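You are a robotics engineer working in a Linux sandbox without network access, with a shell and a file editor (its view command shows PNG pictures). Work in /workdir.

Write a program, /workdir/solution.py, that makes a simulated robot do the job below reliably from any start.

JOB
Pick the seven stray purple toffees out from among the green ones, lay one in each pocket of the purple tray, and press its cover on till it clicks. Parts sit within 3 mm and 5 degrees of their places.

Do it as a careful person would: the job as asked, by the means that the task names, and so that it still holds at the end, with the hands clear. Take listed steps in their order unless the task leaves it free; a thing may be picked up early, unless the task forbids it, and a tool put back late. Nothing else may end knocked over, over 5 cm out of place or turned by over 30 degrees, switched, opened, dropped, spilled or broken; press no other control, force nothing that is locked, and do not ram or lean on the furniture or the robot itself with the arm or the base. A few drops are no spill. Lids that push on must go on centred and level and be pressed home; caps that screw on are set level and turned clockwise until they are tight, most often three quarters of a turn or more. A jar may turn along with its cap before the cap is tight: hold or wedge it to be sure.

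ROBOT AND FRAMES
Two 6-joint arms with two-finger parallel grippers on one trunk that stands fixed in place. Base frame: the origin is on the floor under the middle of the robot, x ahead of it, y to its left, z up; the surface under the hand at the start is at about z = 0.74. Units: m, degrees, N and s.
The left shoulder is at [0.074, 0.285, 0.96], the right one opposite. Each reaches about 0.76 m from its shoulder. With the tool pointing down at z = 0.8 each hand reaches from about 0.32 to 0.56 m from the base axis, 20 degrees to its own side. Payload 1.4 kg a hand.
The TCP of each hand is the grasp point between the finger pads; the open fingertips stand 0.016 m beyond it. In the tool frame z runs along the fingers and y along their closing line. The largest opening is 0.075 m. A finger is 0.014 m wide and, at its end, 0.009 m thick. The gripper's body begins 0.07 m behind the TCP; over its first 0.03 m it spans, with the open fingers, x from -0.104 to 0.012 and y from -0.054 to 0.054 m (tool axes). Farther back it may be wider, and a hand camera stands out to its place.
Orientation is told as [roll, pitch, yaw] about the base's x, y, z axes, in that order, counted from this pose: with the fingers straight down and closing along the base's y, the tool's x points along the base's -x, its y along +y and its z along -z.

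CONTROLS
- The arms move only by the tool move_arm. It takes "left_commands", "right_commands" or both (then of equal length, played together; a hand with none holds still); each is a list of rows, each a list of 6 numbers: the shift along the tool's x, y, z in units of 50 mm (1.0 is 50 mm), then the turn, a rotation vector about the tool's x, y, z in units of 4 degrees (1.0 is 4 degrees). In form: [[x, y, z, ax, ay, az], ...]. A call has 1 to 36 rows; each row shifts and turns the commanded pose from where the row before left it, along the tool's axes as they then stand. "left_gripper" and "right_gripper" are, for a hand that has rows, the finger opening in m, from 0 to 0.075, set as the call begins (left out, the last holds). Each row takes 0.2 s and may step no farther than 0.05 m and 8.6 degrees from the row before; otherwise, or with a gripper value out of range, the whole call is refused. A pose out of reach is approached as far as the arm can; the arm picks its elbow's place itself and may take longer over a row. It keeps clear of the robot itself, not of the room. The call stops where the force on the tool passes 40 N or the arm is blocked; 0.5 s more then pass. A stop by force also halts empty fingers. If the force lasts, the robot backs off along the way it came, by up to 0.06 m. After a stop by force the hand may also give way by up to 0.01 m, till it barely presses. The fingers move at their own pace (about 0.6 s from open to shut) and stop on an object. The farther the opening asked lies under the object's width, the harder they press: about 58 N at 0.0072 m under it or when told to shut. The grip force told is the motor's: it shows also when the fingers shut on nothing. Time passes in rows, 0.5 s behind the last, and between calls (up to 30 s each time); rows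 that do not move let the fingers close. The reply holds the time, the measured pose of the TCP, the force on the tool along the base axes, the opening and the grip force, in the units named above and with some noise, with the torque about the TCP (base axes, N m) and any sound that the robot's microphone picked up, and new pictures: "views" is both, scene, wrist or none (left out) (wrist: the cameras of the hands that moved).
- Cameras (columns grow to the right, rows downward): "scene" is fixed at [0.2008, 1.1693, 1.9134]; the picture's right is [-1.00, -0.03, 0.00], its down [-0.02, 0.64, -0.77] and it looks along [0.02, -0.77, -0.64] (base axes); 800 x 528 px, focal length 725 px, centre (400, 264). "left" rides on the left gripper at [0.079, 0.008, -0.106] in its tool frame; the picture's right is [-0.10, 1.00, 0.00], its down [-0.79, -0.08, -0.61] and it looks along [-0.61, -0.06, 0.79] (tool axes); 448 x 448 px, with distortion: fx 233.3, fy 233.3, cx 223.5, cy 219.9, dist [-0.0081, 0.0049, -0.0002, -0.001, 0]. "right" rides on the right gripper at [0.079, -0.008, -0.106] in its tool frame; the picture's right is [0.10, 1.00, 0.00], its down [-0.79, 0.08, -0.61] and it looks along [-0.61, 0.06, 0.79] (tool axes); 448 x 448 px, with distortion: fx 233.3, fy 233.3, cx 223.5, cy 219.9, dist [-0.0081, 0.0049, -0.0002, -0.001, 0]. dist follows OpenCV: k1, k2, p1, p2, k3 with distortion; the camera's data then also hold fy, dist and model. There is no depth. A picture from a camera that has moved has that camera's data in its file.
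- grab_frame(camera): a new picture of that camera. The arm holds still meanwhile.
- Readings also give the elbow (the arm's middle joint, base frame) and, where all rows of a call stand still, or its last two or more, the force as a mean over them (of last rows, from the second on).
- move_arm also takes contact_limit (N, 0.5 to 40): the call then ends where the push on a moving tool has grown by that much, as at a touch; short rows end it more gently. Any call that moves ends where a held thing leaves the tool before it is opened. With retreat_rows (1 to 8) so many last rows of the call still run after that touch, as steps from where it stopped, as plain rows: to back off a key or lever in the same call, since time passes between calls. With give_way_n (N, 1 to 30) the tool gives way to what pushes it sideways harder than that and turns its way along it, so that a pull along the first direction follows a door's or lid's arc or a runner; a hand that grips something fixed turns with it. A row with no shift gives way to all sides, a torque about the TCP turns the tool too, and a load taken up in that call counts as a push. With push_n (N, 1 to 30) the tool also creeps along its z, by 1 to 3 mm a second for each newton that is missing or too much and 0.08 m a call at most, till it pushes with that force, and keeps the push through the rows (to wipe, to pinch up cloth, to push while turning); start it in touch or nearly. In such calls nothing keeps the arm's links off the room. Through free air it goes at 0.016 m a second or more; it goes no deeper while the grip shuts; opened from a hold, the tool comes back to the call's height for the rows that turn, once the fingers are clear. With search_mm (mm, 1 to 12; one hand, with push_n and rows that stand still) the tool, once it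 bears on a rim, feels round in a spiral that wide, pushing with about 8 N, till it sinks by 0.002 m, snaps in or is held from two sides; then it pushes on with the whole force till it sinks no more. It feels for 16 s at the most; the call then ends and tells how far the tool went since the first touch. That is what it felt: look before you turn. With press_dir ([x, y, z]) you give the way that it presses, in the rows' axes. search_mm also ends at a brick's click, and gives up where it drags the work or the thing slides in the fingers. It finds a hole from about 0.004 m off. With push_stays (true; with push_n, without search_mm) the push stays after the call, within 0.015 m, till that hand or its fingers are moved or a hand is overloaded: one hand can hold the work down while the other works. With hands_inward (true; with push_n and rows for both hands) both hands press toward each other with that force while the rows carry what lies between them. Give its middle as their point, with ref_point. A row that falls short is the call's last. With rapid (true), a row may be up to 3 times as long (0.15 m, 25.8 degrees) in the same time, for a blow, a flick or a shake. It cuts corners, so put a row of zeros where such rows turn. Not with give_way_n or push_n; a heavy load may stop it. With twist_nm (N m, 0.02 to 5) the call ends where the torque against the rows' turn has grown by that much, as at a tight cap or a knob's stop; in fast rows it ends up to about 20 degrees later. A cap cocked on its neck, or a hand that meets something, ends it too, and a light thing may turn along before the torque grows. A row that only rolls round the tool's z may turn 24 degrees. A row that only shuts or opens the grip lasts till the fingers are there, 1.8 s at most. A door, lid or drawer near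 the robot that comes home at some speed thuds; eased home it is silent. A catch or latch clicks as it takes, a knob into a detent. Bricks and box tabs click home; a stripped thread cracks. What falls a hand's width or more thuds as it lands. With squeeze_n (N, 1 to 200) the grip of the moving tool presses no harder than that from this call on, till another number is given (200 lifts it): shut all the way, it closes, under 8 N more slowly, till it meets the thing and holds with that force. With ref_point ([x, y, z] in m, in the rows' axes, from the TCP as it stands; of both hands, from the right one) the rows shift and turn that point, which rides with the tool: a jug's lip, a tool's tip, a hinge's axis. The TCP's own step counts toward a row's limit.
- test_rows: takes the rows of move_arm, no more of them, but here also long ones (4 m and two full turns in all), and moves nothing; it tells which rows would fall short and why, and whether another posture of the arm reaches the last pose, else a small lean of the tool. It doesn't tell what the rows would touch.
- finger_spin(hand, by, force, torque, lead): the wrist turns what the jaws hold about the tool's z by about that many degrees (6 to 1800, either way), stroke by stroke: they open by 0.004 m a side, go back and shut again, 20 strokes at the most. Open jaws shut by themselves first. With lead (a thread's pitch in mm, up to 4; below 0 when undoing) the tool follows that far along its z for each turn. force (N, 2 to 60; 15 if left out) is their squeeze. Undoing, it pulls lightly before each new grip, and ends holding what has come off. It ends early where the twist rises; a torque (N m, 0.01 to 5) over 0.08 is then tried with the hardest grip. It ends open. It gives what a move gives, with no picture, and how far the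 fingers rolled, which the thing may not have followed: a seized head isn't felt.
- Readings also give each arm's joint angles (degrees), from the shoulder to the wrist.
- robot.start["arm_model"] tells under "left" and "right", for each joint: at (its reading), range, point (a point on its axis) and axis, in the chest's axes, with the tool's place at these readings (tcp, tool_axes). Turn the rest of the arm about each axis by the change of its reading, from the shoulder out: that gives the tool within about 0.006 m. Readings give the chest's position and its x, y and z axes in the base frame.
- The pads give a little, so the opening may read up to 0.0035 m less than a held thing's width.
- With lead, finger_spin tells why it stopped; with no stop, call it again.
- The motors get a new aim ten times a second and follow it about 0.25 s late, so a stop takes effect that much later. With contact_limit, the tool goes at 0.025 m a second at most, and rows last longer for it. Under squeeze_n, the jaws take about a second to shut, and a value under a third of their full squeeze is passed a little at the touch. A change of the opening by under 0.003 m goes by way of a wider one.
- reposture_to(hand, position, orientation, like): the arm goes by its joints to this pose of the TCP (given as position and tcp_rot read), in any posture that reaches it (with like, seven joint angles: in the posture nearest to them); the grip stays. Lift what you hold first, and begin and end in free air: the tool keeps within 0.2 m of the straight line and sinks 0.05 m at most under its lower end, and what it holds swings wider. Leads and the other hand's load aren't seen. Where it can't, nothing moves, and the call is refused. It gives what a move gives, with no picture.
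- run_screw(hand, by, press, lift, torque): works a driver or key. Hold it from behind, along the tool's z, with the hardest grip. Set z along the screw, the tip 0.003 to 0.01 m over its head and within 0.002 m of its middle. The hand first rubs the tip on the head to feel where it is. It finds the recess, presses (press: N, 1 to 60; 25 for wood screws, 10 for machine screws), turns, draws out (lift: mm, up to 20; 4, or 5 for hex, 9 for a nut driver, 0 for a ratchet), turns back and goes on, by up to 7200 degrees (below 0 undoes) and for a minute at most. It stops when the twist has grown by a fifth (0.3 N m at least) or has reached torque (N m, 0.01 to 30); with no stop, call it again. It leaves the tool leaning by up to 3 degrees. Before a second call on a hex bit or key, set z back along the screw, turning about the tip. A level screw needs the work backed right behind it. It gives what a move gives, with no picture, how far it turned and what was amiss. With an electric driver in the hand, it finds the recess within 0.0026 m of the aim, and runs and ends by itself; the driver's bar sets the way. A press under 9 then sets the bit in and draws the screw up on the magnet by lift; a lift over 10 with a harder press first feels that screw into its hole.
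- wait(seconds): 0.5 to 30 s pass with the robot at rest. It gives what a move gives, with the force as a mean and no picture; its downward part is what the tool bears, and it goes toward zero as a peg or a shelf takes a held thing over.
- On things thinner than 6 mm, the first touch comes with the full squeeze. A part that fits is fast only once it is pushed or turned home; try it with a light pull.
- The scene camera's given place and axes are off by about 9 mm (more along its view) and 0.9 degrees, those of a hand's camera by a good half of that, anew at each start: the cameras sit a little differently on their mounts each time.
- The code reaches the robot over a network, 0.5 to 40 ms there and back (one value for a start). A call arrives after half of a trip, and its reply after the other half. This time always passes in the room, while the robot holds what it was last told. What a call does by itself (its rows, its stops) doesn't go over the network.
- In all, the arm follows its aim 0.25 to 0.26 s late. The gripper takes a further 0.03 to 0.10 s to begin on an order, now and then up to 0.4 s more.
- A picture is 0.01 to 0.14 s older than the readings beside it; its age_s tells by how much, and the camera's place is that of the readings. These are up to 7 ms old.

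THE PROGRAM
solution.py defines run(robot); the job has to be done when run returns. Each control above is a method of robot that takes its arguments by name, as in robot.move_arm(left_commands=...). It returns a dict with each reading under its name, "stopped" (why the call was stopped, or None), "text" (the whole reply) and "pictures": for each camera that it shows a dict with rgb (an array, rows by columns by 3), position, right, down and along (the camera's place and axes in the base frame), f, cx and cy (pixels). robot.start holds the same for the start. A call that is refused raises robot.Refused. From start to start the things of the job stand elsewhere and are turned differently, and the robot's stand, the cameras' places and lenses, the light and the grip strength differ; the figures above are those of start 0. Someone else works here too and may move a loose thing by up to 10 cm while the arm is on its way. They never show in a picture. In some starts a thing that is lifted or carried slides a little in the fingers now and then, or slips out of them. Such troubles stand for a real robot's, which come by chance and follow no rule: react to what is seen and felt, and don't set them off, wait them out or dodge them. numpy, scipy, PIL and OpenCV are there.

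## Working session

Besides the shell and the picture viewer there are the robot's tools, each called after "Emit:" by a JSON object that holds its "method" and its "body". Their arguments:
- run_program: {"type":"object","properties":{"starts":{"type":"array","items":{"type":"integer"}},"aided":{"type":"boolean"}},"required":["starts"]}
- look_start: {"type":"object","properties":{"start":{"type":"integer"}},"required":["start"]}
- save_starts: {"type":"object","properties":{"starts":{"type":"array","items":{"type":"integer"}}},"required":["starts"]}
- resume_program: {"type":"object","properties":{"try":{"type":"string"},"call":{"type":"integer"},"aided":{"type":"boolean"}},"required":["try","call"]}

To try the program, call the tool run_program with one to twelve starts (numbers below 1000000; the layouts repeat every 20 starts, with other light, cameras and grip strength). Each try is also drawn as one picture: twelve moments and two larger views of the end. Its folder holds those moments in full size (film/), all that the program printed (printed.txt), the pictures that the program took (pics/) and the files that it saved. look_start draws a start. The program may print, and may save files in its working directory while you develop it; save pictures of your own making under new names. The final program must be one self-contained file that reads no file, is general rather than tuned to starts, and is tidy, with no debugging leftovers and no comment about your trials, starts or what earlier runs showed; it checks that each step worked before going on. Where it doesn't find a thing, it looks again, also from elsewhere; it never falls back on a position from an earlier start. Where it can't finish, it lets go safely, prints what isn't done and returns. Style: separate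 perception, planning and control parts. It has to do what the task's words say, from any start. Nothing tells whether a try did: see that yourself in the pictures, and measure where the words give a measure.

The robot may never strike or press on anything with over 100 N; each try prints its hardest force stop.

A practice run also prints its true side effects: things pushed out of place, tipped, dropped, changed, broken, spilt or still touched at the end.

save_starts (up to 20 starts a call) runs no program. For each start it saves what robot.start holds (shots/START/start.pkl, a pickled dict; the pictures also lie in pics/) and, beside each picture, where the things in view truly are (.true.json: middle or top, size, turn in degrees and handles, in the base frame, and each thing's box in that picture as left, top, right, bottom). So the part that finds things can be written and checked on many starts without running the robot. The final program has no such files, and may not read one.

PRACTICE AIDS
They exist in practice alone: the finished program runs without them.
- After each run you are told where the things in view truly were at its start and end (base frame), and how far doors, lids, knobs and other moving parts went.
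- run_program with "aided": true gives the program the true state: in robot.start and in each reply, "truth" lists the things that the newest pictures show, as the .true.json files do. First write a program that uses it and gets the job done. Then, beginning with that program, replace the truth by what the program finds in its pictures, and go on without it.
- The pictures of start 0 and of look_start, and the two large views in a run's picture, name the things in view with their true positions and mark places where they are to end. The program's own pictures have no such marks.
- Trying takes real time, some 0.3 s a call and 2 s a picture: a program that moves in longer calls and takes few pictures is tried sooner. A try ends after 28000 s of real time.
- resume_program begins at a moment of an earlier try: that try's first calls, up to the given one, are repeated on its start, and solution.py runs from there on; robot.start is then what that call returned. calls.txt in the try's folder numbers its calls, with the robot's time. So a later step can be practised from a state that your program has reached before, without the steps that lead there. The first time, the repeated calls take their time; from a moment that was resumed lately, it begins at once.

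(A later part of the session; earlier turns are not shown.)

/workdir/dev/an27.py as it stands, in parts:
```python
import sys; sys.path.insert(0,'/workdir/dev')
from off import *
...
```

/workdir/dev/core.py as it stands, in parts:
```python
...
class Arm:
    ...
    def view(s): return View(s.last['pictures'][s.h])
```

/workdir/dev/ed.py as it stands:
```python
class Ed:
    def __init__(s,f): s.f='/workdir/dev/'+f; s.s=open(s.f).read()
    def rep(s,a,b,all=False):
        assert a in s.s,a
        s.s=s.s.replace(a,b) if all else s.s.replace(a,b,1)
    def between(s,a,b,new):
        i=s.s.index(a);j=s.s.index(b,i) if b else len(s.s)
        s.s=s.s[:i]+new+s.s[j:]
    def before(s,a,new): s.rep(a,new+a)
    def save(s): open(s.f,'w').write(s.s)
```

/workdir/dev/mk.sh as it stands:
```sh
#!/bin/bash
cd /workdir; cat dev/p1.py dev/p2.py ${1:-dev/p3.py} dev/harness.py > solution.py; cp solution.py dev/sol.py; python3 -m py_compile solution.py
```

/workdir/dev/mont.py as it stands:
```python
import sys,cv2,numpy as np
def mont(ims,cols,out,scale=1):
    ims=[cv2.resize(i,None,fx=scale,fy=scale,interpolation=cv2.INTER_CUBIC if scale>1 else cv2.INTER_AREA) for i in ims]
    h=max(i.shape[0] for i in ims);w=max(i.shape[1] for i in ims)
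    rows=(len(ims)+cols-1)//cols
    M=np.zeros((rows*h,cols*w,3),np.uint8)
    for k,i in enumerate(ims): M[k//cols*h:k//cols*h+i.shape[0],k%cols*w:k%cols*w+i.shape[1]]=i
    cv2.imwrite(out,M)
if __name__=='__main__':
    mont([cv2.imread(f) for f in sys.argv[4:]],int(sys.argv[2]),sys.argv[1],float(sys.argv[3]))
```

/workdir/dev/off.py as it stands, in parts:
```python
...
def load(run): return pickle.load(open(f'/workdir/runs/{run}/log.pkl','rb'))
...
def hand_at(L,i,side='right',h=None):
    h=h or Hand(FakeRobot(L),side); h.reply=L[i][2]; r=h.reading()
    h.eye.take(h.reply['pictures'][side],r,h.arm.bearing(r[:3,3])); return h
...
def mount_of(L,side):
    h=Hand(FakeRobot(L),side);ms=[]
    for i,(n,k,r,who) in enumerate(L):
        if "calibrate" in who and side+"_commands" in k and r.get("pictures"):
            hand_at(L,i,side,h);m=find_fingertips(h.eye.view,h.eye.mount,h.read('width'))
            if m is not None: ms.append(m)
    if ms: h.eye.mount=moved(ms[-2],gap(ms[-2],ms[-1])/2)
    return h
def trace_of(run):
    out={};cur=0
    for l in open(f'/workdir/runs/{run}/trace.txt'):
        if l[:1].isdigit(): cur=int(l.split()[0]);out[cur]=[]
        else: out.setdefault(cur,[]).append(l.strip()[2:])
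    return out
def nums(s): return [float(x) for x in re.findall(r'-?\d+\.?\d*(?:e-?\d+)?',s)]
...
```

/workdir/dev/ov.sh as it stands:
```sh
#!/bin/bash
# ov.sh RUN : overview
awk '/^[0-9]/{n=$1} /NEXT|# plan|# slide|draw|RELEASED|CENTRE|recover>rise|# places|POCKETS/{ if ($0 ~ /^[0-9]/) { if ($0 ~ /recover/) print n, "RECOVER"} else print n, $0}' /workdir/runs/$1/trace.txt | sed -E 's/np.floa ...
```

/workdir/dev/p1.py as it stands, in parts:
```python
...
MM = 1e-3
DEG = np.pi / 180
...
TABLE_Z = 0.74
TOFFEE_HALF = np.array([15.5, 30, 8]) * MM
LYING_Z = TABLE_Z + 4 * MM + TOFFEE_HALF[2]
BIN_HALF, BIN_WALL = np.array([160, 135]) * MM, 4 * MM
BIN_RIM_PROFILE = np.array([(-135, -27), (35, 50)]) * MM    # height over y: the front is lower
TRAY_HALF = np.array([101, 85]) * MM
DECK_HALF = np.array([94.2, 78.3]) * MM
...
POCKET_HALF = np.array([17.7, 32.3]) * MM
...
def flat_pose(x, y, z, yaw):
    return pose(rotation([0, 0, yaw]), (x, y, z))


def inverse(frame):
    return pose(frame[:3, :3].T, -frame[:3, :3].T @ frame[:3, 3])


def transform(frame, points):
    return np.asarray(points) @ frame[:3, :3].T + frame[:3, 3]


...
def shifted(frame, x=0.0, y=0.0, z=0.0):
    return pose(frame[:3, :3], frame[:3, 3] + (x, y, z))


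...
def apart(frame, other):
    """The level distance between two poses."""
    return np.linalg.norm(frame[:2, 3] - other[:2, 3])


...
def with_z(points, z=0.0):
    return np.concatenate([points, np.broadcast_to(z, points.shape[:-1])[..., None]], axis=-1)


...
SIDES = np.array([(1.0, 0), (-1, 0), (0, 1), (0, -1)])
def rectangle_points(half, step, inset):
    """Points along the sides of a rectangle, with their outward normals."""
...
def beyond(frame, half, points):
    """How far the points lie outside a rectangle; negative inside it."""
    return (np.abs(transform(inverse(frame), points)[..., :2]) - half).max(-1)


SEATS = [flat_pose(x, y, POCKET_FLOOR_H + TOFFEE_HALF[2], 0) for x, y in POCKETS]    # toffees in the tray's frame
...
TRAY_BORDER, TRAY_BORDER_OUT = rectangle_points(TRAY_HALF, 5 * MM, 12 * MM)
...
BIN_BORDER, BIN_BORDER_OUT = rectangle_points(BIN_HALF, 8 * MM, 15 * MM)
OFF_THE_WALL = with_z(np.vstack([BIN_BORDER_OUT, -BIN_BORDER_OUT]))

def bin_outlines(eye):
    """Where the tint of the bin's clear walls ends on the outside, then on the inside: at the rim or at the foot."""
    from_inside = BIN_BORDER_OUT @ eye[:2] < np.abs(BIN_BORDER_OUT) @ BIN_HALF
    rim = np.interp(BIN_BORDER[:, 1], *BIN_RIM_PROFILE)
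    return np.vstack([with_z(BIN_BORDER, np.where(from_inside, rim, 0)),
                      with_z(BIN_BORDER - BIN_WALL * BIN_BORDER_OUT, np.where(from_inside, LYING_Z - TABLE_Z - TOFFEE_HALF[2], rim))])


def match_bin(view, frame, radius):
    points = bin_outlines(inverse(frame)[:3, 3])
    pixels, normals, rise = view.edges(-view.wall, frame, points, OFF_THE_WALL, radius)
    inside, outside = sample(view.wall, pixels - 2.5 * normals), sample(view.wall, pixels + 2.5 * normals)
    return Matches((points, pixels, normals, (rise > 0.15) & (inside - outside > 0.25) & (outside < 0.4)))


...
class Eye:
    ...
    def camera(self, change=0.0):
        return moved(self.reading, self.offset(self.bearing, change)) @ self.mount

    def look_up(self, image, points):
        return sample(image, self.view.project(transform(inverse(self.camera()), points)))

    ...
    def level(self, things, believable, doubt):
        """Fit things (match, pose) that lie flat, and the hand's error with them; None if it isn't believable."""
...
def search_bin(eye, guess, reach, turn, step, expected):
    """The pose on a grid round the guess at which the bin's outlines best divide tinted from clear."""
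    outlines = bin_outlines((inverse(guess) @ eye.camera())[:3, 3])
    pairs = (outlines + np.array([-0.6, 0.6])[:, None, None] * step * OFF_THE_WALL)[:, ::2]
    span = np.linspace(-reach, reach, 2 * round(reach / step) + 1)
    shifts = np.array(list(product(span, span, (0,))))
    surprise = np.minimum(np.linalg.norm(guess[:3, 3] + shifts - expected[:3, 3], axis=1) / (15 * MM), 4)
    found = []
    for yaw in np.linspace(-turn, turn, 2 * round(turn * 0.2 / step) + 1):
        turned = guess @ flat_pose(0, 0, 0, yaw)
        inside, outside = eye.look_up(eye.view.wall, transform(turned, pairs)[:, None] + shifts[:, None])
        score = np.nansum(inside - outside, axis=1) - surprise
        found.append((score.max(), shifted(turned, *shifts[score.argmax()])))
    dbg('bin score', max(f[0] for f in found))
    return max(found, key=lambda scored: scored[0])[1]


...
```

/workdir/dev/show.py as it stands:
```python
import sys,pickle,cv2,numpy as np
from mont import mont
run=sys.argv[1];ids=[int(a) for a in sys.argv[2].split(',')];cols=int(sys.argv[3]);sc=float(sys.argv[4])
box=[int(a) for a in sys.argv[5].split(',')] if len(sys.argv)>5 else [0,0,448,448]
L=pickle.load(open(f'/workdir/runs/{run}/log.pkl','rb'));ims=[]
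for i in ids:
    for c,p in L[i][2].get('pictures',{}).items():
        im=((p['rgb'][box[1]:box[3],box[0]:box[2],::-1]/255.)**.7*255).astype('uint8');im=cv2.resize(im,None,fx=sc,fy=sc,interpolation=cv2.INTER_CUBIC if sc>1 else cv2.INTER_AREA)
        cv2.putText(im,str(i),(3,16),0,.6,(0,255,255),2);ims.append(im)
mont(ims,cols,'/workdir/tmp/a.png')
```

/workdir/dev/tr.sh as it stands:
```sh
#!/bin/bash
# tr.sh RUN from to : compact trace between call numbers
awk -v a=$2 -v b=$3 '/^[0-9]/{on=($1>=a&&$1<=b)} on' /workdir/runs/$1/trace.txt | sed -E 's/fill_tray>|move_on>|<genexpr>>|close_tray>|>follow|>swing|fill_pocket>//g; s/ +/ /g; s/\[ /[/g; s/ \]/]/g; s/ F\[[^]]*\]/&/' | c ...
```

```bash
cd /workdir; dev/tr.sh 020_start17 214 232 170 | grep -v "bin score\|# toffees"; dev/ov.sh 020_start8 130 | head -40; cat runs/020_start8/printed.txt
```

```text
214 280.3 persist>bring_nearer>plan>examine>look_at l [0.3232, -0.0928, 0.8463] [0.1, -11.4, -55.3] F[0.3, 1.2, 1.0] w0.0038 g0.0 
 # level match_bin 2 [316.93 28.32 740.] -85.83 31 136 [-0.37 1.65 -7.9] True
 # level match_bin 2 [315.79 28.4 740.] -85.74 32 136 [-0.66 1.8 -7.71] True
 # plan left 80 48 cost 24.6 grip 12.2 w 0.038 lean -10 tilt 14 wall 3.4 nb 4.8
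216 285.8 persist>bring_nearer>pick l [0.3156, -0.0867, 0.8342] [-14.9, 8.7, 10.6] F[-0.3, -0.3, -0.6] w0.0378 g0.0 
 # toffee [322.31 -87.9 748.61] 100.69 0.81
218 287.8 persist>bring_nearer>pick>go l [0.3195, -0.0876, 0.7992] [-15.4, 8.3, 10.7] F[-0.7, 0.1, 0.4] w0.0378 g0.1 
 # toffee [322.33 -87.96 748.96] 100.56 0.81
 # steer [-0.82 1.18 -8.26 -0.09 0.38 -0.36]
220 289.6 persist>bring_nearer>pick>steer>nudge l [0.3181, -0.0866, 0.7905] [-15.5, 8.7, 10.2] F[-0.7, 0.4, -0.4] w0.0378 g0.1 
 # toffee [321.85 -87.99 749.82] 100.66 0.92
 # steer [0.09 0.14 1.3 0.09 0. 0.22]
 # toffee [321.83 -87.98 749.86] 100.67 0.92
 # steer [0.07 0.14 -8.66 0.09 0. 0.22]
222 291.3 persist>bring_nearer>pick>steer>nudge l [0.3176, -0.0862, 0.7819] [-15.3, 8.9, 10.3] F[-0.3, -0.3, 0.0] w0.0378 g0.2 
 # toffee [321.91 -87.83 749.93] 100.72 0.94
 # steer [0.66 -0.1 0. -0.07 -0.23 0.2]
 # toffee [321.91 -87.83 749.93] 100.72 0.94
 # steer [0.66 -0.1 -9. -0.07 -0.23 0.2]
224 293.1 persist>bring_nearer>pick>reach_down>steer>nudge l [0.3181, -0.0866, 0.7743] [-15.6, 8.7, 10.3] F[0.3, 0.1, 0.6] w0.0378 g0.0 
 # toffee [321.38 -87.89 750.66] 100.92 0.92
 # steer [-0.38 0.22 -0.66 0.19 0.02 0.35]
225 294.4 persist>bring_nearer>pick>grip l [0.3182, -0.087, 0.7734] [-15.8, 8.6, 10.2] F[0.6, -1.1, 0.5] w0.0337 g0.1 
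228 297.1 persist>bring_nearer>pick>nudge l [0.3189, -0.0873, 0.7685] [-1.7, 9.0, 10.7] F[-1.2, 2.1, 0.9] w0.0337 g0.0 
229 297.8 persist>bring_nearer>pick>nudge l [0.3189, -0.0873, 0.7685] [-1.7, 9.0, 10.7] F[-1.7, 0.4, 1.3] w0.0337 g0.1 
 # toffee [319.09 -87.13 753.36] 102.15 0.36
230 299.3 persist>recover>rise l [0.3168, -0.0847, 0.8375] [-0.8, 9.5, 10.8] F[1.2, -1.0, -1.9] w0.0337 g0.1 
10 POCKETS [0, 1, 2, 3, 4, 5, 6] [] []
13 tray draw [45.14 8.63]
31 POCKETS [0, 1, 2, 3, 4, 5, 6] [] []
36 NEXT [297.52 -47.06 751.87] 167.79 0
38 plan right 72 16 cost 12.2 grip 10.2 w 0.038 lean -15 tilt -9 wall 4.4 nb 3.4
69 RELEASED 3
70 NEXT [387.44 -96.94 749.31] 96.24 0
73 plan right 66 16 cost 22.6 grip 16.0 w 0.035500000000000004 lean 8 tilt 14 wall 5.1 nb 1.8
73 NEXT [301.61 103.46 752.44] 171.95 0
75 plan right 45 16 cost 15.0 grip 8.3 w 0.042 lean 8 tilt -5 wall 4.2 nb 3.0
115 RELEASED 5
116 NEXT [384.19 43.22 752.3 ] 133.59 0
119 plan right 61 16 cost 9.2 grip 3.2 w 0.042 lean 8 tilt 0 wall 78.0 nb 7.7
158 RELEASED 4
159 NEXT [480.56 -15.8 751.16] 2.3 0
162 plan right 86 16 cost 18.1 grip 10.8 w 0.042 lean 8 tilt 14 wall 4.1 nb 7.3
162 NEXT [398.41 146.97 750.47] 168.22 0
165 plan right 12 16 None
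165 NEXT [468.22 98.04 749.44] 8.17 0
165 NEXT [387.49 -95.37 749.31] 96.14 1
167 plan right 66 24 cost 24.5 grip 17.2 w 0.035500000000000004 lean 8 tilt 14 wall 5.0 nb 1.0
181 places [(13, [70, -85], 165), (10, [70, -85], 75), (12, [70, -85], 120), (12, [70, -85], 30), (12, [-20, -15], 90), (15, [-20,
183 plan left 93 48 cost 21.7 grip 12.1 w 0.038 lean 8 tilt 14 wall 4.9 nb 7.3
218 NEXT [303.33 -48.43 752. ] -15.37 0
225 plan right 81 16 cost 5.8 grip 5.2 w 0.042 lean -15 tilt -5 wall 4.9 nb 5.6
261 RELEASED 1
262 NEXT [480.48 -15.35 751.16] 2.65 1
266 plan right 86 24 cost 18.3 grip 10.9 w 0.042 lean 8 tilt 14 wall 4.1 nb 6.9
313 RELEASED 6
314 NEXT [397.69 146.72 750.47] 168.4 1
318 plan right 13 24 None
325 places [(16, [75, -85], 90), (7, [75, -85], 45), (16, [25, 85], 135), (8, [110, -20], 90), (13, [110, -20], 0), (22, [110, -20
328 plan left 11 48 cost 8.8 grip 1.9 w 0.042 lean -10 tilt 0 wall 13.7 nb 4.2
372 NEXT [306.17 -53.43 752. ] -45.48 0
380 plan right 69 16 cost 9.4 grip 8.1 w 0.042 lean -15 tilt -14 wall 14.8 nb 4.6
412 RELEASED 2
413 NEXT [466.41 98.09 749.44] 8.56 1
421 places []
423 slide left [-7. 7.]
438 NEXT [458.71 104.28 750.24] 9.36 2
Trying again: the grip missed
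Trying again: the grip missed
Trying again: the grip missed
Trying again: the grip missed
Trying again: the grip missed
Trying again: the grip missed
Trying again: the grip missed
Trying again: the grip missed
Not done: 1 pockets lack a toffee, and the cover is off.
```

```bash
cd /workdir; python3 - <<'E'
import sys; sys.path.insert(0,'/workdir/dev')
from ed import Ed
e=Ed('p1.py')
e.between("def bin_outlines(eye):","def match_bin",'''def bin_outlines(eye):
    """Where the tint of the bin's clear walls ends on the outside, then on the inside: at the rim or at the foot."""
    from_inside = eye[..., :2] @ BIN_BORDER_OUT.T < np.abs(BIN_BORDER_OUT) @ BIN_HALF
    rim = np.interp(BIN_BORDER[:, 1], *BIN_RIM_PROFILE)
    heights = np.concatenate([np.where(from_inside, rim, 0), np.where(from_inside, BIN_WALL, rim)], axis=-1)
    return with_z(np.vstack([BIN_BORDER, BIN_BORDER - BIN_WALL * BIN_BORDER_OUT])) + heights[..., None] * (0, 0, 1)


''')
e.between("    outlines = bin_outlines((inverse(guess)","    surprise =",'''    span = np.linspace(-reach, reach, 2 * round(reach / step) + 1)
    shifts = np.array(list(product(span, span, (0,))))
    outlines = bin_outlines(transform(inverse(guess), eye.camera()[:3, 3] - shifts))
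    pairs = (outlines + np.array([-0.6, 0.6])[:, None, None, None] * step * OFF_THE_WALL)[:, :, ::2]
''')
e.rep("transform(turned, pairs)[:, None] + shifts[:, None]","transform(turned, pairs) + shifts[:, None]")
e.rep("LYING_Z = TABLE_Z + 4 * MM + TOFFEE_HALF[2]\nBIN_HALF, BIN_WALL = np.array([160, 135]) * MM, 4 * MM\n","BIN_HALF, BIN_WALL = np.array([160, 135]) * MM, 4 * MM\nLYING_Z = TABLE_Z + BIN_WALL + TOFFEE_HALF[2]\n")
e.save()
E
dev/mk.sh; cd dev; time python3 an27.py 17/68 13/57 | grep -v score; python3 show.py 020_start17 222,224,229 3 2.6 130,90,320,260
```

```text
17/68 persist>move_on>fill_pocket>plan>examine>look_at>swing 52 [7.0, 297.7, 33.3, 740.0, -92.37, 52.0, 136.0, -2.29, -1.77, -6.17]
   level match_bin 3 [327.29  73.46 740.  ] -92.3613958203266 87 272 [-2.04 -1.91 -6.64] True
   level match_bin 4 [326.51  56.26 740.  ] -92.35361629021645 95 272 [-1.96 -1.9  -6.27] True
13/57 persist>move_on>fill_pocket>plan>examine>look_at>swing 41 [5.0, 286.81, 48.49, 740.0, -85.73, 48.0, 136.0, -1.94, -1.76, -6.22]
   level match_bin 5 [322.53   2.02 740.  ] -86.15515713830773 93 272 [-1.98 -1.16 -7.75] True
   level match_bin 5 [318.87  53.25 740.  ] -86.14298250957712 141 272 [-1.63 -1.3  -7.26] True
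real	0m6.568s
user	0m6.178s
sys	0m0.595s
```

View /workdir/tmp/a.png

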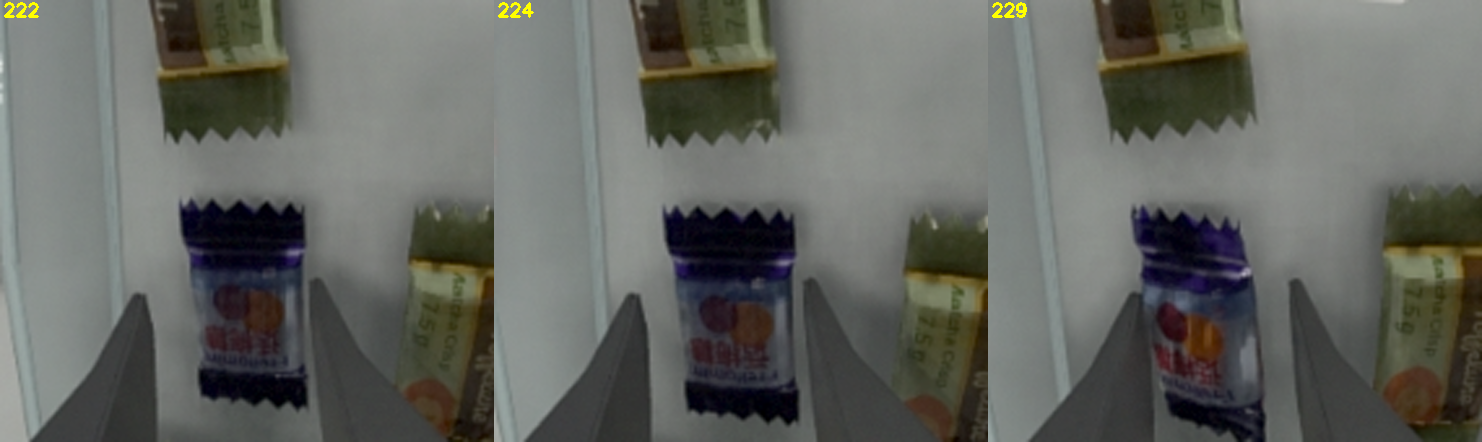

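```bash
cd /workdir/dev; python3 - <<'E'
from off import *
sol.dbg=lambda *a:None
run='020_start17';i=68
L=load(run);T=trace_of(run);h=mount_of(L,'right');hand_at(L,i,'right',h);eye=h.eye
eye.error=np.array([-1.96*DEG,-1.9*DEG,-6.27*MM])
for y in range(12,72,4):
    b=flat_pose(.3265-(56-y)*.00004,y*MM,.74,-92.35*DEG)
    o=bin_outlines(transform(inverse(b),eye.camera()[:3,3]))
    pairs=(o+np.array([-.6,.6])[:,None,None]*4*MM*OFF_THE_WALL)[:,::2]
    a,c=eye.look_up(eye.view.wall,transform(b,pairs)); d=a-c
    side=np.vstack([BIN_BORDER_OUT]*2)[::2]
    print(y,[ (round(float(np.nansum(d[side@s>.5])),1),int(np.isfinite(d[side@s>.5]).sum())) for s in SIDES], round(float(np.nansum(d)),1))
E
```

```text
12 [(0.6, 4), (-0.3, 30), (14.8, 26), (28.9, 32)] 44.0
16 [(3.4, 5), (-0.2, 30), (14.6, 27), (30.3, 33)] 48.0
20 [(-2.9, 8), (0.5, 30), (15.9, 28), (31.5, 34)] 44.9
24 [(3.8, 9), (0.8, 30), (15.0, 28), (31.5, 34)] 51.1
28 [(3.2, 11), (0.3, 30), (14.8, 28), (30.9, 34)] 49.2
32 [(-0.7, 13), (-0.3, 30), (14.6, 29), (32.2, 35)] 45.7
36 [(0.8, 15), (-0.1, 30), (15.9, 30), (33.3, 36)] 49.9
40 [(-3.1, 17), (0.1, 30), (15.1, 30), (33.1, 36)] 45.2
44 [(0.0, 18), (0.0, 30), (14.9, 30), (31.8, 36)] 46.7
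48 [(-0.5, 21), (-0.1, 30), (14.5, 31), (31.7, 36)] 45.7
52 [(-0.1, 21), (0.1, 30), (15.9, 32), (31.2, 36)] 47.2
56 [(1.2, 23), (0.1, 30), (15.0, 32), (31.4, 36)] 47.7
60 [(-0.2, 24), (0.1, 30), (15.0, 32), (30.3, 36)] 45.1
64 [(0.0, 25), (-0.0, 30), (14.5, 33), (30.2, 36)] 44.6
68 [(-0.1, 25), (0.0, 30), (15.9, 34), (29.7, 36)] 45.5
```

```bash
cd /workdir; python3 - <<'E'
import sys; sys.path.insert(0,'/workdir/dev')
from ed import Ed
e=Ed('p1.py')
e.rep("    shifts = np.array(list(product(span, span, (0,))))\n    outlines","    shifts = np.array(list(product(span, span, (0,)))) @ guess[:3, :3].T\n    outlines")
e.save()
E
dev/mk.sh; cd dev; python3 an27.py 17/68 13/57 17/195 | grep -v score; cd ..; dev/ov.sh 020_start13 130 | head -48;  cat runs/020_start13/printed.txt; dev/tr.sh 020_start8 183 226 150 | grep -v "bin score\|# toffees\|# steer"
```

```text
17/68 persist>move_on>fill_pocket>plan>examine>look_at>swing 52 [7.0, 297.7, 33.3, 740.0, -92.37, 52.0, 136.0, -2.29, -1.77, -6.17]
   level match_bin 4 [325.25  25.57 740.  ] -92.3289205592348 115 272 [-1.98 -1.86 -6.2 ] True
   level match_bin 4 [325.25  25.58 740.  ] -92.32820660824987 115 272 [-1.97 -1.87 -6.2 ] True
13/57 persist>move_on>fill_pocket>plan>examine>look_at>swing 41 [5.0, 286.81, 48.49, 740.0, -85.73, 48.0, 136.0, -1.94, -1.76, -6.22]
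   level match_bin 5 [318.88  53.27 740.  ] -86.14297900729342 141 272 [-1.63 -1.31 -7.28] True
   level match_bin 5 [318.87  53.26 740.  ] -86.14266132934192 141 272 [-1.63 -1.31 -7.27] True
17/195 persist>move_on>fill_pocket>plan>examine>look_at>swing 149 [4.0, 324.23, 45.62, 740.0, -92.96, 24.0, 136.0, -2.06, -2.58, -7.37]
   level match_bin 4 [315.38  23.92 740.  ] -92.12147392498689 86 272 [-2.74 -1.74 -8.15] True
   level match_bin 4 [315.49  23.51 740.  ] -92.09799154762402 85 272 [-2.87 -1.57 -8.28] True
11 POCKETS [0, 1, 2, 3, 4, 5, 6] [] []
13 tray draw [46.82 10.56]
32 POCKETS [0, 1, 2, 3, 4, 5, 6] [] []
41 bin draw right [47.87 3.57]
54 NEXT [227.78 -22.44 750.51] 172.51 0
57 plan right 73 16 cost 15.9 grip 9.1 w 0.042 lean 8 tilt -5 wall 3.8 nb 5.9
88 RELEASED 5
89 NEXT [314.53 -64.49 754.89] 101.18 0
92 plan right 60 16 cost 25.0 grip 17.4 w 0.035500000000000004 lean 8 tilt 14 wall 5.1 nb 0.8
92 NEXT [303.77 75.91 757.12] 138.25 0
94 plan right 63 16 cost 10.8 grip 3.2 w 0.042 lean 8 tilt 0 wall 77.7 nb 7.1
123 RELEASED 6
124 NEXT [220.01 131.65 752.63] -4.22 0
128 plan right 50 16 cost 19.4 grip 13.4 w 0.042 lean -0 tilt -14 wall 7.6 nb 0.6
128 NEXT [406.12 24.76 761.64] 7.6 0
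130 plan right 83 16 cost 15.8 grip 9.8 w 0.038 lean -0 tilt 14 wall 5.4 nb 2.8
159 RELEASED 4
160 NEXT [310.62 182.69 755.06] 172.41 0
164 plan right 13 16 None
164 NEXT [385.28 138.68 757.18] 13.45 0
167 plan right 58 16 None
167 NEXT [314.39 -62.46 754.89] 100.58 1
169 plan right 56 24 None
184 places [(11, [70, -85], 75), (15, [70, -85], 120), (13, [70, -85], 30), (13, [35, 90], 135)]
186 plan left 76 48 cost 24.0 grip 13.4 w 0.035500000000000004 lean -0 tilt 14 wall 4.6 nb 3.7
217 NEXT [242.67 -23. 752. ] -11.27 0
224 plan right 71 16 cost 15.3 grip 11.7 w 0.042 lean -15 tilt -5 wall 5.7 nb -1.1
258 RELEASED 3
259 NEXT [217.63 128.9 752.63] -3.41 1
266 places [(14, [70, -85], 75), (14, [70, -85], 30), (15, [110, 10], 135)]
268 plan left 42 48 cost 22.6 grip 8.5 w 0.038 lean -0 tilt 9 wall 5.2 nb 3.2
296 NEXT [238.65 -23.32 752. ] 169.03 0
305 plan right 72 16 cost 16.1 grip 10.3 w 0.042 lean -15 tilt -5 wall 5.7 nb -0.6
305 NEXT [238.45 -23.93 752. ] 169.03 1
307 plan right 71 24 cost 19.5 grip 13.7 w 0.035500000000000004 lean -15 tilt 0 wall 5.2 nb -1.4
332 RELEASED 2
333 NEXT [310.98 176.71 755.06] 173.03 1
337 plan right 13 24 None
344 places []
350 places []
352 slide right [14. 0.]
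363 NEXT [384.09 139.3 757.18] 13.56 1
368 plan right 57 24 None
375 places []
381 places []
383 slide right [-14. 0.]
399 NEXT [372.88 134.27 751.58] 13.29 2
404 plan right 41 24 None
Trying again: the grip missed
Trying again: the grip missed
Trying again: the grip missed
Trying again: the grip missed
Trying again: the grip missed
Trying again: the grip missed
Trying again: the grip missed
Trying again: the grip missed
Not done: 2 pockets lack a toffee, and the cover is off.
183 241.4 persist>bring_nearer>plan>examine>look_at l [0.3861, -0.1029, 0.8372] [-1.7, -13.9, -50.1] F[-2.2, 1.3, 0.0] w0.0042 g0.1 
 # level match_bin 3 [383.3 12.54 740.] -87.82 40 136 [1.62 3.01 -2.07] True
 # level match_bin 3 [383.05 12.43 740.] -87.76 40 136 [1.55 3.03 -2.01] True
 # plan left 93 48 cost 21.7 grip 12.1 w 0.038 lean 8 tilt 14 wall 4.9 nb 7.3
185 247.4 persist>bring_nearer>pick l [0.3819, -0.1, 0.8281] [-17.1, -7.9, 8.9] F[0.1, -0.9, -0.1] w0.038 g0.0 
 # toffee [383.89 -101.18 755.62] 98.59 0.97
187 249.4 persist>bring_nearer>pick>go l [0.3869, -0.1001, 0.8013] [-17.6, -8.3, 9.1] F[-0.8, 0.7, 0.5] w0.038 g0.1 
 # toffee [383.21 -101.54 756.33] 98.27 0.75
189 251.3 persist>bring_nearer>pick>steer>nudge l [0.3869, -0.0992, 0.792] [-17.4, -8.3, 8.8] F[-1.2, -0.6, -0.7] w0.038 g0.0 
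190 252.1 persist>bring_nearer>pick>steer>nudge l [0.3869, -0.0992, 0.792] [-17.4, -8.3, 8.8] F[0.5, 0.5, -1.0] w0.038 g0.0 
 # toffee [383.3 -101.34 756.67] 98.28 0.78
 # toffee [383.29 -101.34 756.68] 98.29 0.78
192 253.9 persist>bring_nearer>pick>steer>nudge l [0.3871, -0.0981, 0.7836] [-17.5, -8.4, 8.8] F[-0.4, 0.1, 1.1] w0.038 g0.1 
193 254.6 persist>bring_nearer>pick>steer>nudge l [0.3871, -0.0981, 0.7836] [-17.5, -8.4, 8.8] F[0.5, -0.3, 1.4] w0.038 g0.0 
 # toffee [382.74 -101.12 757.25] 98.27 0.89
 # toffee [382.72 -101.11 757.27] 98.27 0.89
195 256.4 persist>bring_nearer>pick>reach_down>steer>nudge l [0.3859, -0.0978, 0.7738] [-17.5, -8.2, 8.7] F[-0.5, 0.1, 0.6] w0.038 g0.1 
196 257.2 persist>bring_nearer>pick>reach_down>steer>nudge l [0.3859, -0.0978, 0.7738] [-17.5, -8.2, 8.7] F[-0.5, -0.4, 0.4] w0.038 g0.0 
 # toffee [382.19 -101.5 757.61] 98.21 0.92
197 258.2 persist>bring_nearer>pick>grip l [0.3857, -0.0978, 0.7735] [-17.6, -8.0, 8.8] F[0.0, 0.0, 0.6] w0.0341 g0.0 
200 260.9 persist>bring_nearer>pick>nudge l [0.3867, -0.1005, 0.7696] [-3.6, -8.1, 8.4] F[-1.4, 1.7, 0.0] w0.0341 g0.0 
 # toffee [381.29 -101.93 754.58] 98.72 0.89
202 262.4 persist>bring_nearer>pick>reach_down>steer>nudge l [0.3836, -0.0994, 0.765] [-3.1, -8.0, 8.9] F[0.3, -0.4, 0.1] w0.0341 g0.1 
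 # toffee [380.86 -101.38 755.08] 98.51 0.92
204 264.0 persist>bring_nearer>pick>reach_down>steer>nudge l [0.3854, -0.1012, 0.7677] [-3.4, -8.2, 9.0] F[-2.2, 1.8, 0.6] w0.0341 g0.2 
 # toffee [381.06 -101.33 754.52] 98.33 0.89
206 267.8 persist>bring_nearer>pick>grip l [0.3857, -0.1014, 0.7672] [-3.4, -8.4, 9.2] F[2.3, -2.1, 0.1] w0.0305 g16.3 
207 268.5 persist>bring_nearer>pick>grip l [0.3853, -0.1018, 0.7673] [-3.4, -8.4, 9.2] F[1.8, -1.8, 0.4] w0.0305 g16.6 
 # toffee [380.98 -102.67 755.16] 98.5 0.89
 # grip [0.23 -4.26 10.19] planned [0. -3.61 10.34]
209 270.7 persist>bring_nearer>pick>rise l [0.3834, -0.1002, 0.8295] [-3.0, -8.1, 9.1] F[1.5, -0.3, -0.3] w0.0305 g16.7 
 # held 0.98 0.91 0.89
211 275.5 persist>bring_nearer l [0.3039, -0.0561, 0.8288] [1.1, -10.5, -103.0] F[1.6, -1.0, -1.1] w0.0305 g16.4 
 # held 0.93 0.89 0.85
 # level match_bin 2 [375.69 4.77 740.] -88.64 40 136 [1.61 2.19 5.8] True
 # level match_bin 2 [375.15 0.98 740.] -88.88 40 136 [1.56 1.84 7.78] True
212 277.4 persist>bring_nearer>set_down>go l [0.2929, -0.0742, 0.7733] [0.2, -11.1, -103.7] F[-2.6, 4.1, 1.1] w0.0305 g15.9 
214 279.3 persist>bring_nearer>set_down>nudge l [0.2923, -0.0777, 0.7647] [0.7, -11.6, -103.8] F[1.4, -1.2, 6.8] w0.0305 g15.6 
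216 281.4 persist>bring_nearer>set_down>release>grip l [0.2918, -0.0773, 0.7628] [0.8, -11.9, -103.8] F[0.4, 0.6, 4.2] w0.0372 g0.2 
218 283.5 persist>bring_nearer>set_down>release>rise l [0.2902, -0.0733, 0.823] [0.1, -11.2, -103.7] F[1.1, -0.5, -1.4] w0.0372 g0.0 
 # NEXT [303.33 -48.43 752.] -15.37 0
220 287.0 persist>plan>examine>look_at>work_with l [0.3219, 0.1486, 0.9419] [-1.7, -12.1, -30.2] F[-2.0, 0.8, -1.4] w0.0372 g0.0 
222 290.1 persist>plan>examine>look_at>work_with l [0.2831, 0.4008, 0.9703] [-0.7, -2.5, -0.2] F[-2.3, 0.1, -2.4] w0.0372 g0.0 
225 294.9 persist>plan>examine>look_at r [0.3139, -0.0334, 0.8416] [0.1, 1.6, 46.0] F[-0.6, -0.9, 0.8] w0.0033 g0.1 
 # level match_bin 3 [389.98 21.17 740.] -90.07 79 136 [-0.1 -1.53 -3.78] True
 # level match_bin 3 [389.96 21.15 740.] -90.07 79 136 [-0.1 -1.52 -3.75] True
 # plan right 81 16 cost 5.8 grip 5.2 w 0.042 lean -15 tilt -5 wall 4.9 nb 5.6
```

```bash
cd /workdir/dev; cat > an29.py <<'E'
import sys; sys.path.insert(0,'/workdir/dev')
from off import *
sol.dbg=lambda *a:None
rim,out=rectangle_points(POCKET_HALF,5*MM,5*MM)
N=np.vstack([TRAY_BORDER_OUT,np.tile(out,(7,1))]); isx=np.abs(N[:,0])>.5
g=np.array(list(product(range(-90,91,5),range(-75,76,5),(14,))))*MM
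DECK=g[np.min([beyond(s,POCKET_HALF,g) for s in SEATS],0)>2.5*MM]
print(len(DECK))
def bad(eye,t):
    p=transform(t,DECK); gr,pu=eye.look_up(eye.view.green,p),eye.look_up(eye.view.purple,p)
    return int(((gr>.6)&(pu<.08)).sum()),int((pu>.2).sum())
rng=np.random.default_rng(0)
for run in sys.argv[1:]:
    L=load(run);T=trace_of(run);h=mount_of(L,'right');R=[];F=[]
    for i in sorted(T):
        ls=[l for l in T[i] if l.startswith('level match_tray')]
        if not ls or not any(k in L[i][3] for k in('put_in','centre_toffee>','press_cover','draw_tray_out>steer')) or 'locate' in L[i][3]: continue
        n=nums(ls[-1]); hand_at(L,i,'right',h); h.eye.error=np.array(n[-3:])*[DEG,DEG,MM]; t=flat_pose(n[1]*MM,n[2]*MM,.74,n[4]*DEG)
        hits=h.eye.hits(match_tray,t,1.2); R.append((i,hits[isx].sum(),hits[~isx].sum(),*bad(h.eye,t),'cover' in L[i][3]))
        if len(R)%4==0:
            d=rng.uniform(-60,60,2)*MM; got=[]; h.eye.levelled_at=shifted(h.eye.reading,.1)
            f=h.eye.level([(match_tray,shifted(t,*d))],lambda x:got.append(x) or True,1)
            if got[0].sum()>=30 and apart(f,t)>3*MM: F.append((int(got[0][isx].sum()),int(got[0][~isx].sum()),*bad(h.eye,f)))
    R=np.array(R); r=R[:,3]/(R[:,3]+R[:,4]+1)
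    print(run,len(R),'x',np.sort(R[:,1])[:4],'y',np.sort(R[:,2])[:4],'bad',[(R[k,0],R[k,3],R[k,4],R[k,5]) for k in np.argsort(-r)[:4]]); print('   false',F)
E
python3 an29.py 020_start{0,3,7,8,13,17} 018_start3 | sed 's/np.int64//g; s/[()]//g'; grep "out of reach" ../runs/020_start8/trace.txt | cut -c1-330
```

```text
349
020_start0 121 x [12 13 14 16] y [14 15 16 18] bad [244, 6, 158, 0, 240, 6, 184, 0, 516, 8, 309, 1, 242, 4, 174, 0]
   false [38, 1, 71, 153, 61, 0, 37, 182, 3, 63, 17, 210, 1, 43, 0, 116, 2, 34, 60, 188, 2, 37, 60, 188, 17, 52, 105, 165]
020_start3 25 x [63 64 65 67] y [45 45 47 48] bad [18, 0, 270, 0, 62, 0, 283, 0, 64, 0, 269, 0, 67, 0, 265, 0]
   false [0, 42, 197, 70, 51, 0, 15, 68]
020_start7 131 x [ 0  1  1 25] y [29 29 29 30] bad [73, 50, 146, 0, 268, 30, 234, 0, 546, 33, 301, 1, 65, 8, 185, 0]
   false [38, 2, 175, 89, 38, 2, 172, 85, 1, 40, 70, 120, 25, 29, 113, 110, 3, 28, 138, 96, 9, 38, 135, 100, 48, 3, 4, 249, 58, 31, 37, 249, 43, 4, 111, 159, 46, 0, 4, 210]
020_start8 33 x [64 67 69 73] y [51 51 52 53] bad [405, 1, 189, 0, 19, 0, 268, 0, 63, 0, 284, 0, 61, 0, 283, 0]
   false [52, 2, 81, 113, 36, 0, 163, 115, 41, 51, 96, 107, 23, 43, 23, 129, 42, 3, 41, 182]
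020_start13 26 x [86 89 90 91] y [46 52 52 54] bad [20, 0, 276, 0, 80, 0, 292, 0, 82, 0, 280, 0, 84, 0, 287, 0]
   false [87, 2, 0, 255]
020_start17 23 x [67 68 74 86] y [60 61 61 61] bad [26, 0, 267, 0, 91, 0, 288, 0, 93, 0, 261, 0, 95, 0, 252, 0]
   false [69, 0, 118, 157, 47, 0, 17, 63]
018_start3 72 x [46 52 53 53] y [ 8 14 14 14] bad [1357, 4, 287, 1, 1365, 3, 286, 1, 1355, 2, 280, 1, 1363, 2, 284, 1]
   false [46, 2, 166, 90, 52, 0, 122, 96, 30, 68, 7, 257, 27, 4, 13, 142, 31, 40, 3, 120, 34, 17, 3, 289]
726 972.4 persist>move_on><genexpr>>slide_free>examine>look_at>swing r [0.2186, -0.2876, 0.8514] [2.6, 3.5, -5.1] F[3.1, 0.8, -0.1] w0.006 g0.0  [('right hand out of reach, approached as far as the arm can', "row 12 (row 12: the arm would meet the robot's body; short by 0.003 m and 6.0 degrees)")]
728 976.2 persist>move_on><genexpr>>slide_free>swing r [0.2189, -0.2874, 0.8513] [2.4, 3.4, -4.7] F[-0.7, 0.2, 0.5] w0.0119 g0.1  [('right hand out of reach, approached as far as the arm can', "row 1 (row 1: the arm would meet the robot's body; short by 0.004 m and 7.0 degrees)")]
```

```bash
cd /workdir; wc -l dev/p1.py dev/p2.py dev/p3.py; cat dev/mk.sh; ls dev
```

```text
  749 dev/p1.py
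  463 dev/p2.py
  609 dev/p3.py
 1821 total
#!/bin/bash
cd /workdir; cat dev/p1.py dev/p2.py ${1:-dev/p3.py} dev/harness.py > solution.py; cp solution.py dev/sol.py; python3 -m py_compile solution.py
__pycache__
an10.py
an11.py
an12.py
an13.py
an14.py
an15.py
an16.py
an17.py
an18.py
an19.py
an20.py
an21.py
an22.py
an23.py
an24.py
an25.py
an26.py
an27.py
an28.py
an29.py
an3.py
an6.py
an9.py
base.py
core.py
e1.py
e10.py
e11.py
e12.py
e13.py
e14.py
e2.py
e3.py
e4.py
e5.py
e6.py
e7.py
e8.py
e9.py
ed.py
fit0.py
grips.py
harness.py
kin.py
mk.sh
mont.py
off.py
ov.sh
p1.py
p1_old.py
p1_v1.py
p1_v2.py
p1_v3.py
p2.py
p2_old.py
p2_v1.py
p2_v2.py
p2_v3.py
p3.py
p3_v1.py
p3_v2.py
p3_v3.py
plan20.py
plot.py
reach.py
rect.py
show.py
sim20.py
sol.py
tips.py
tr.sh
```

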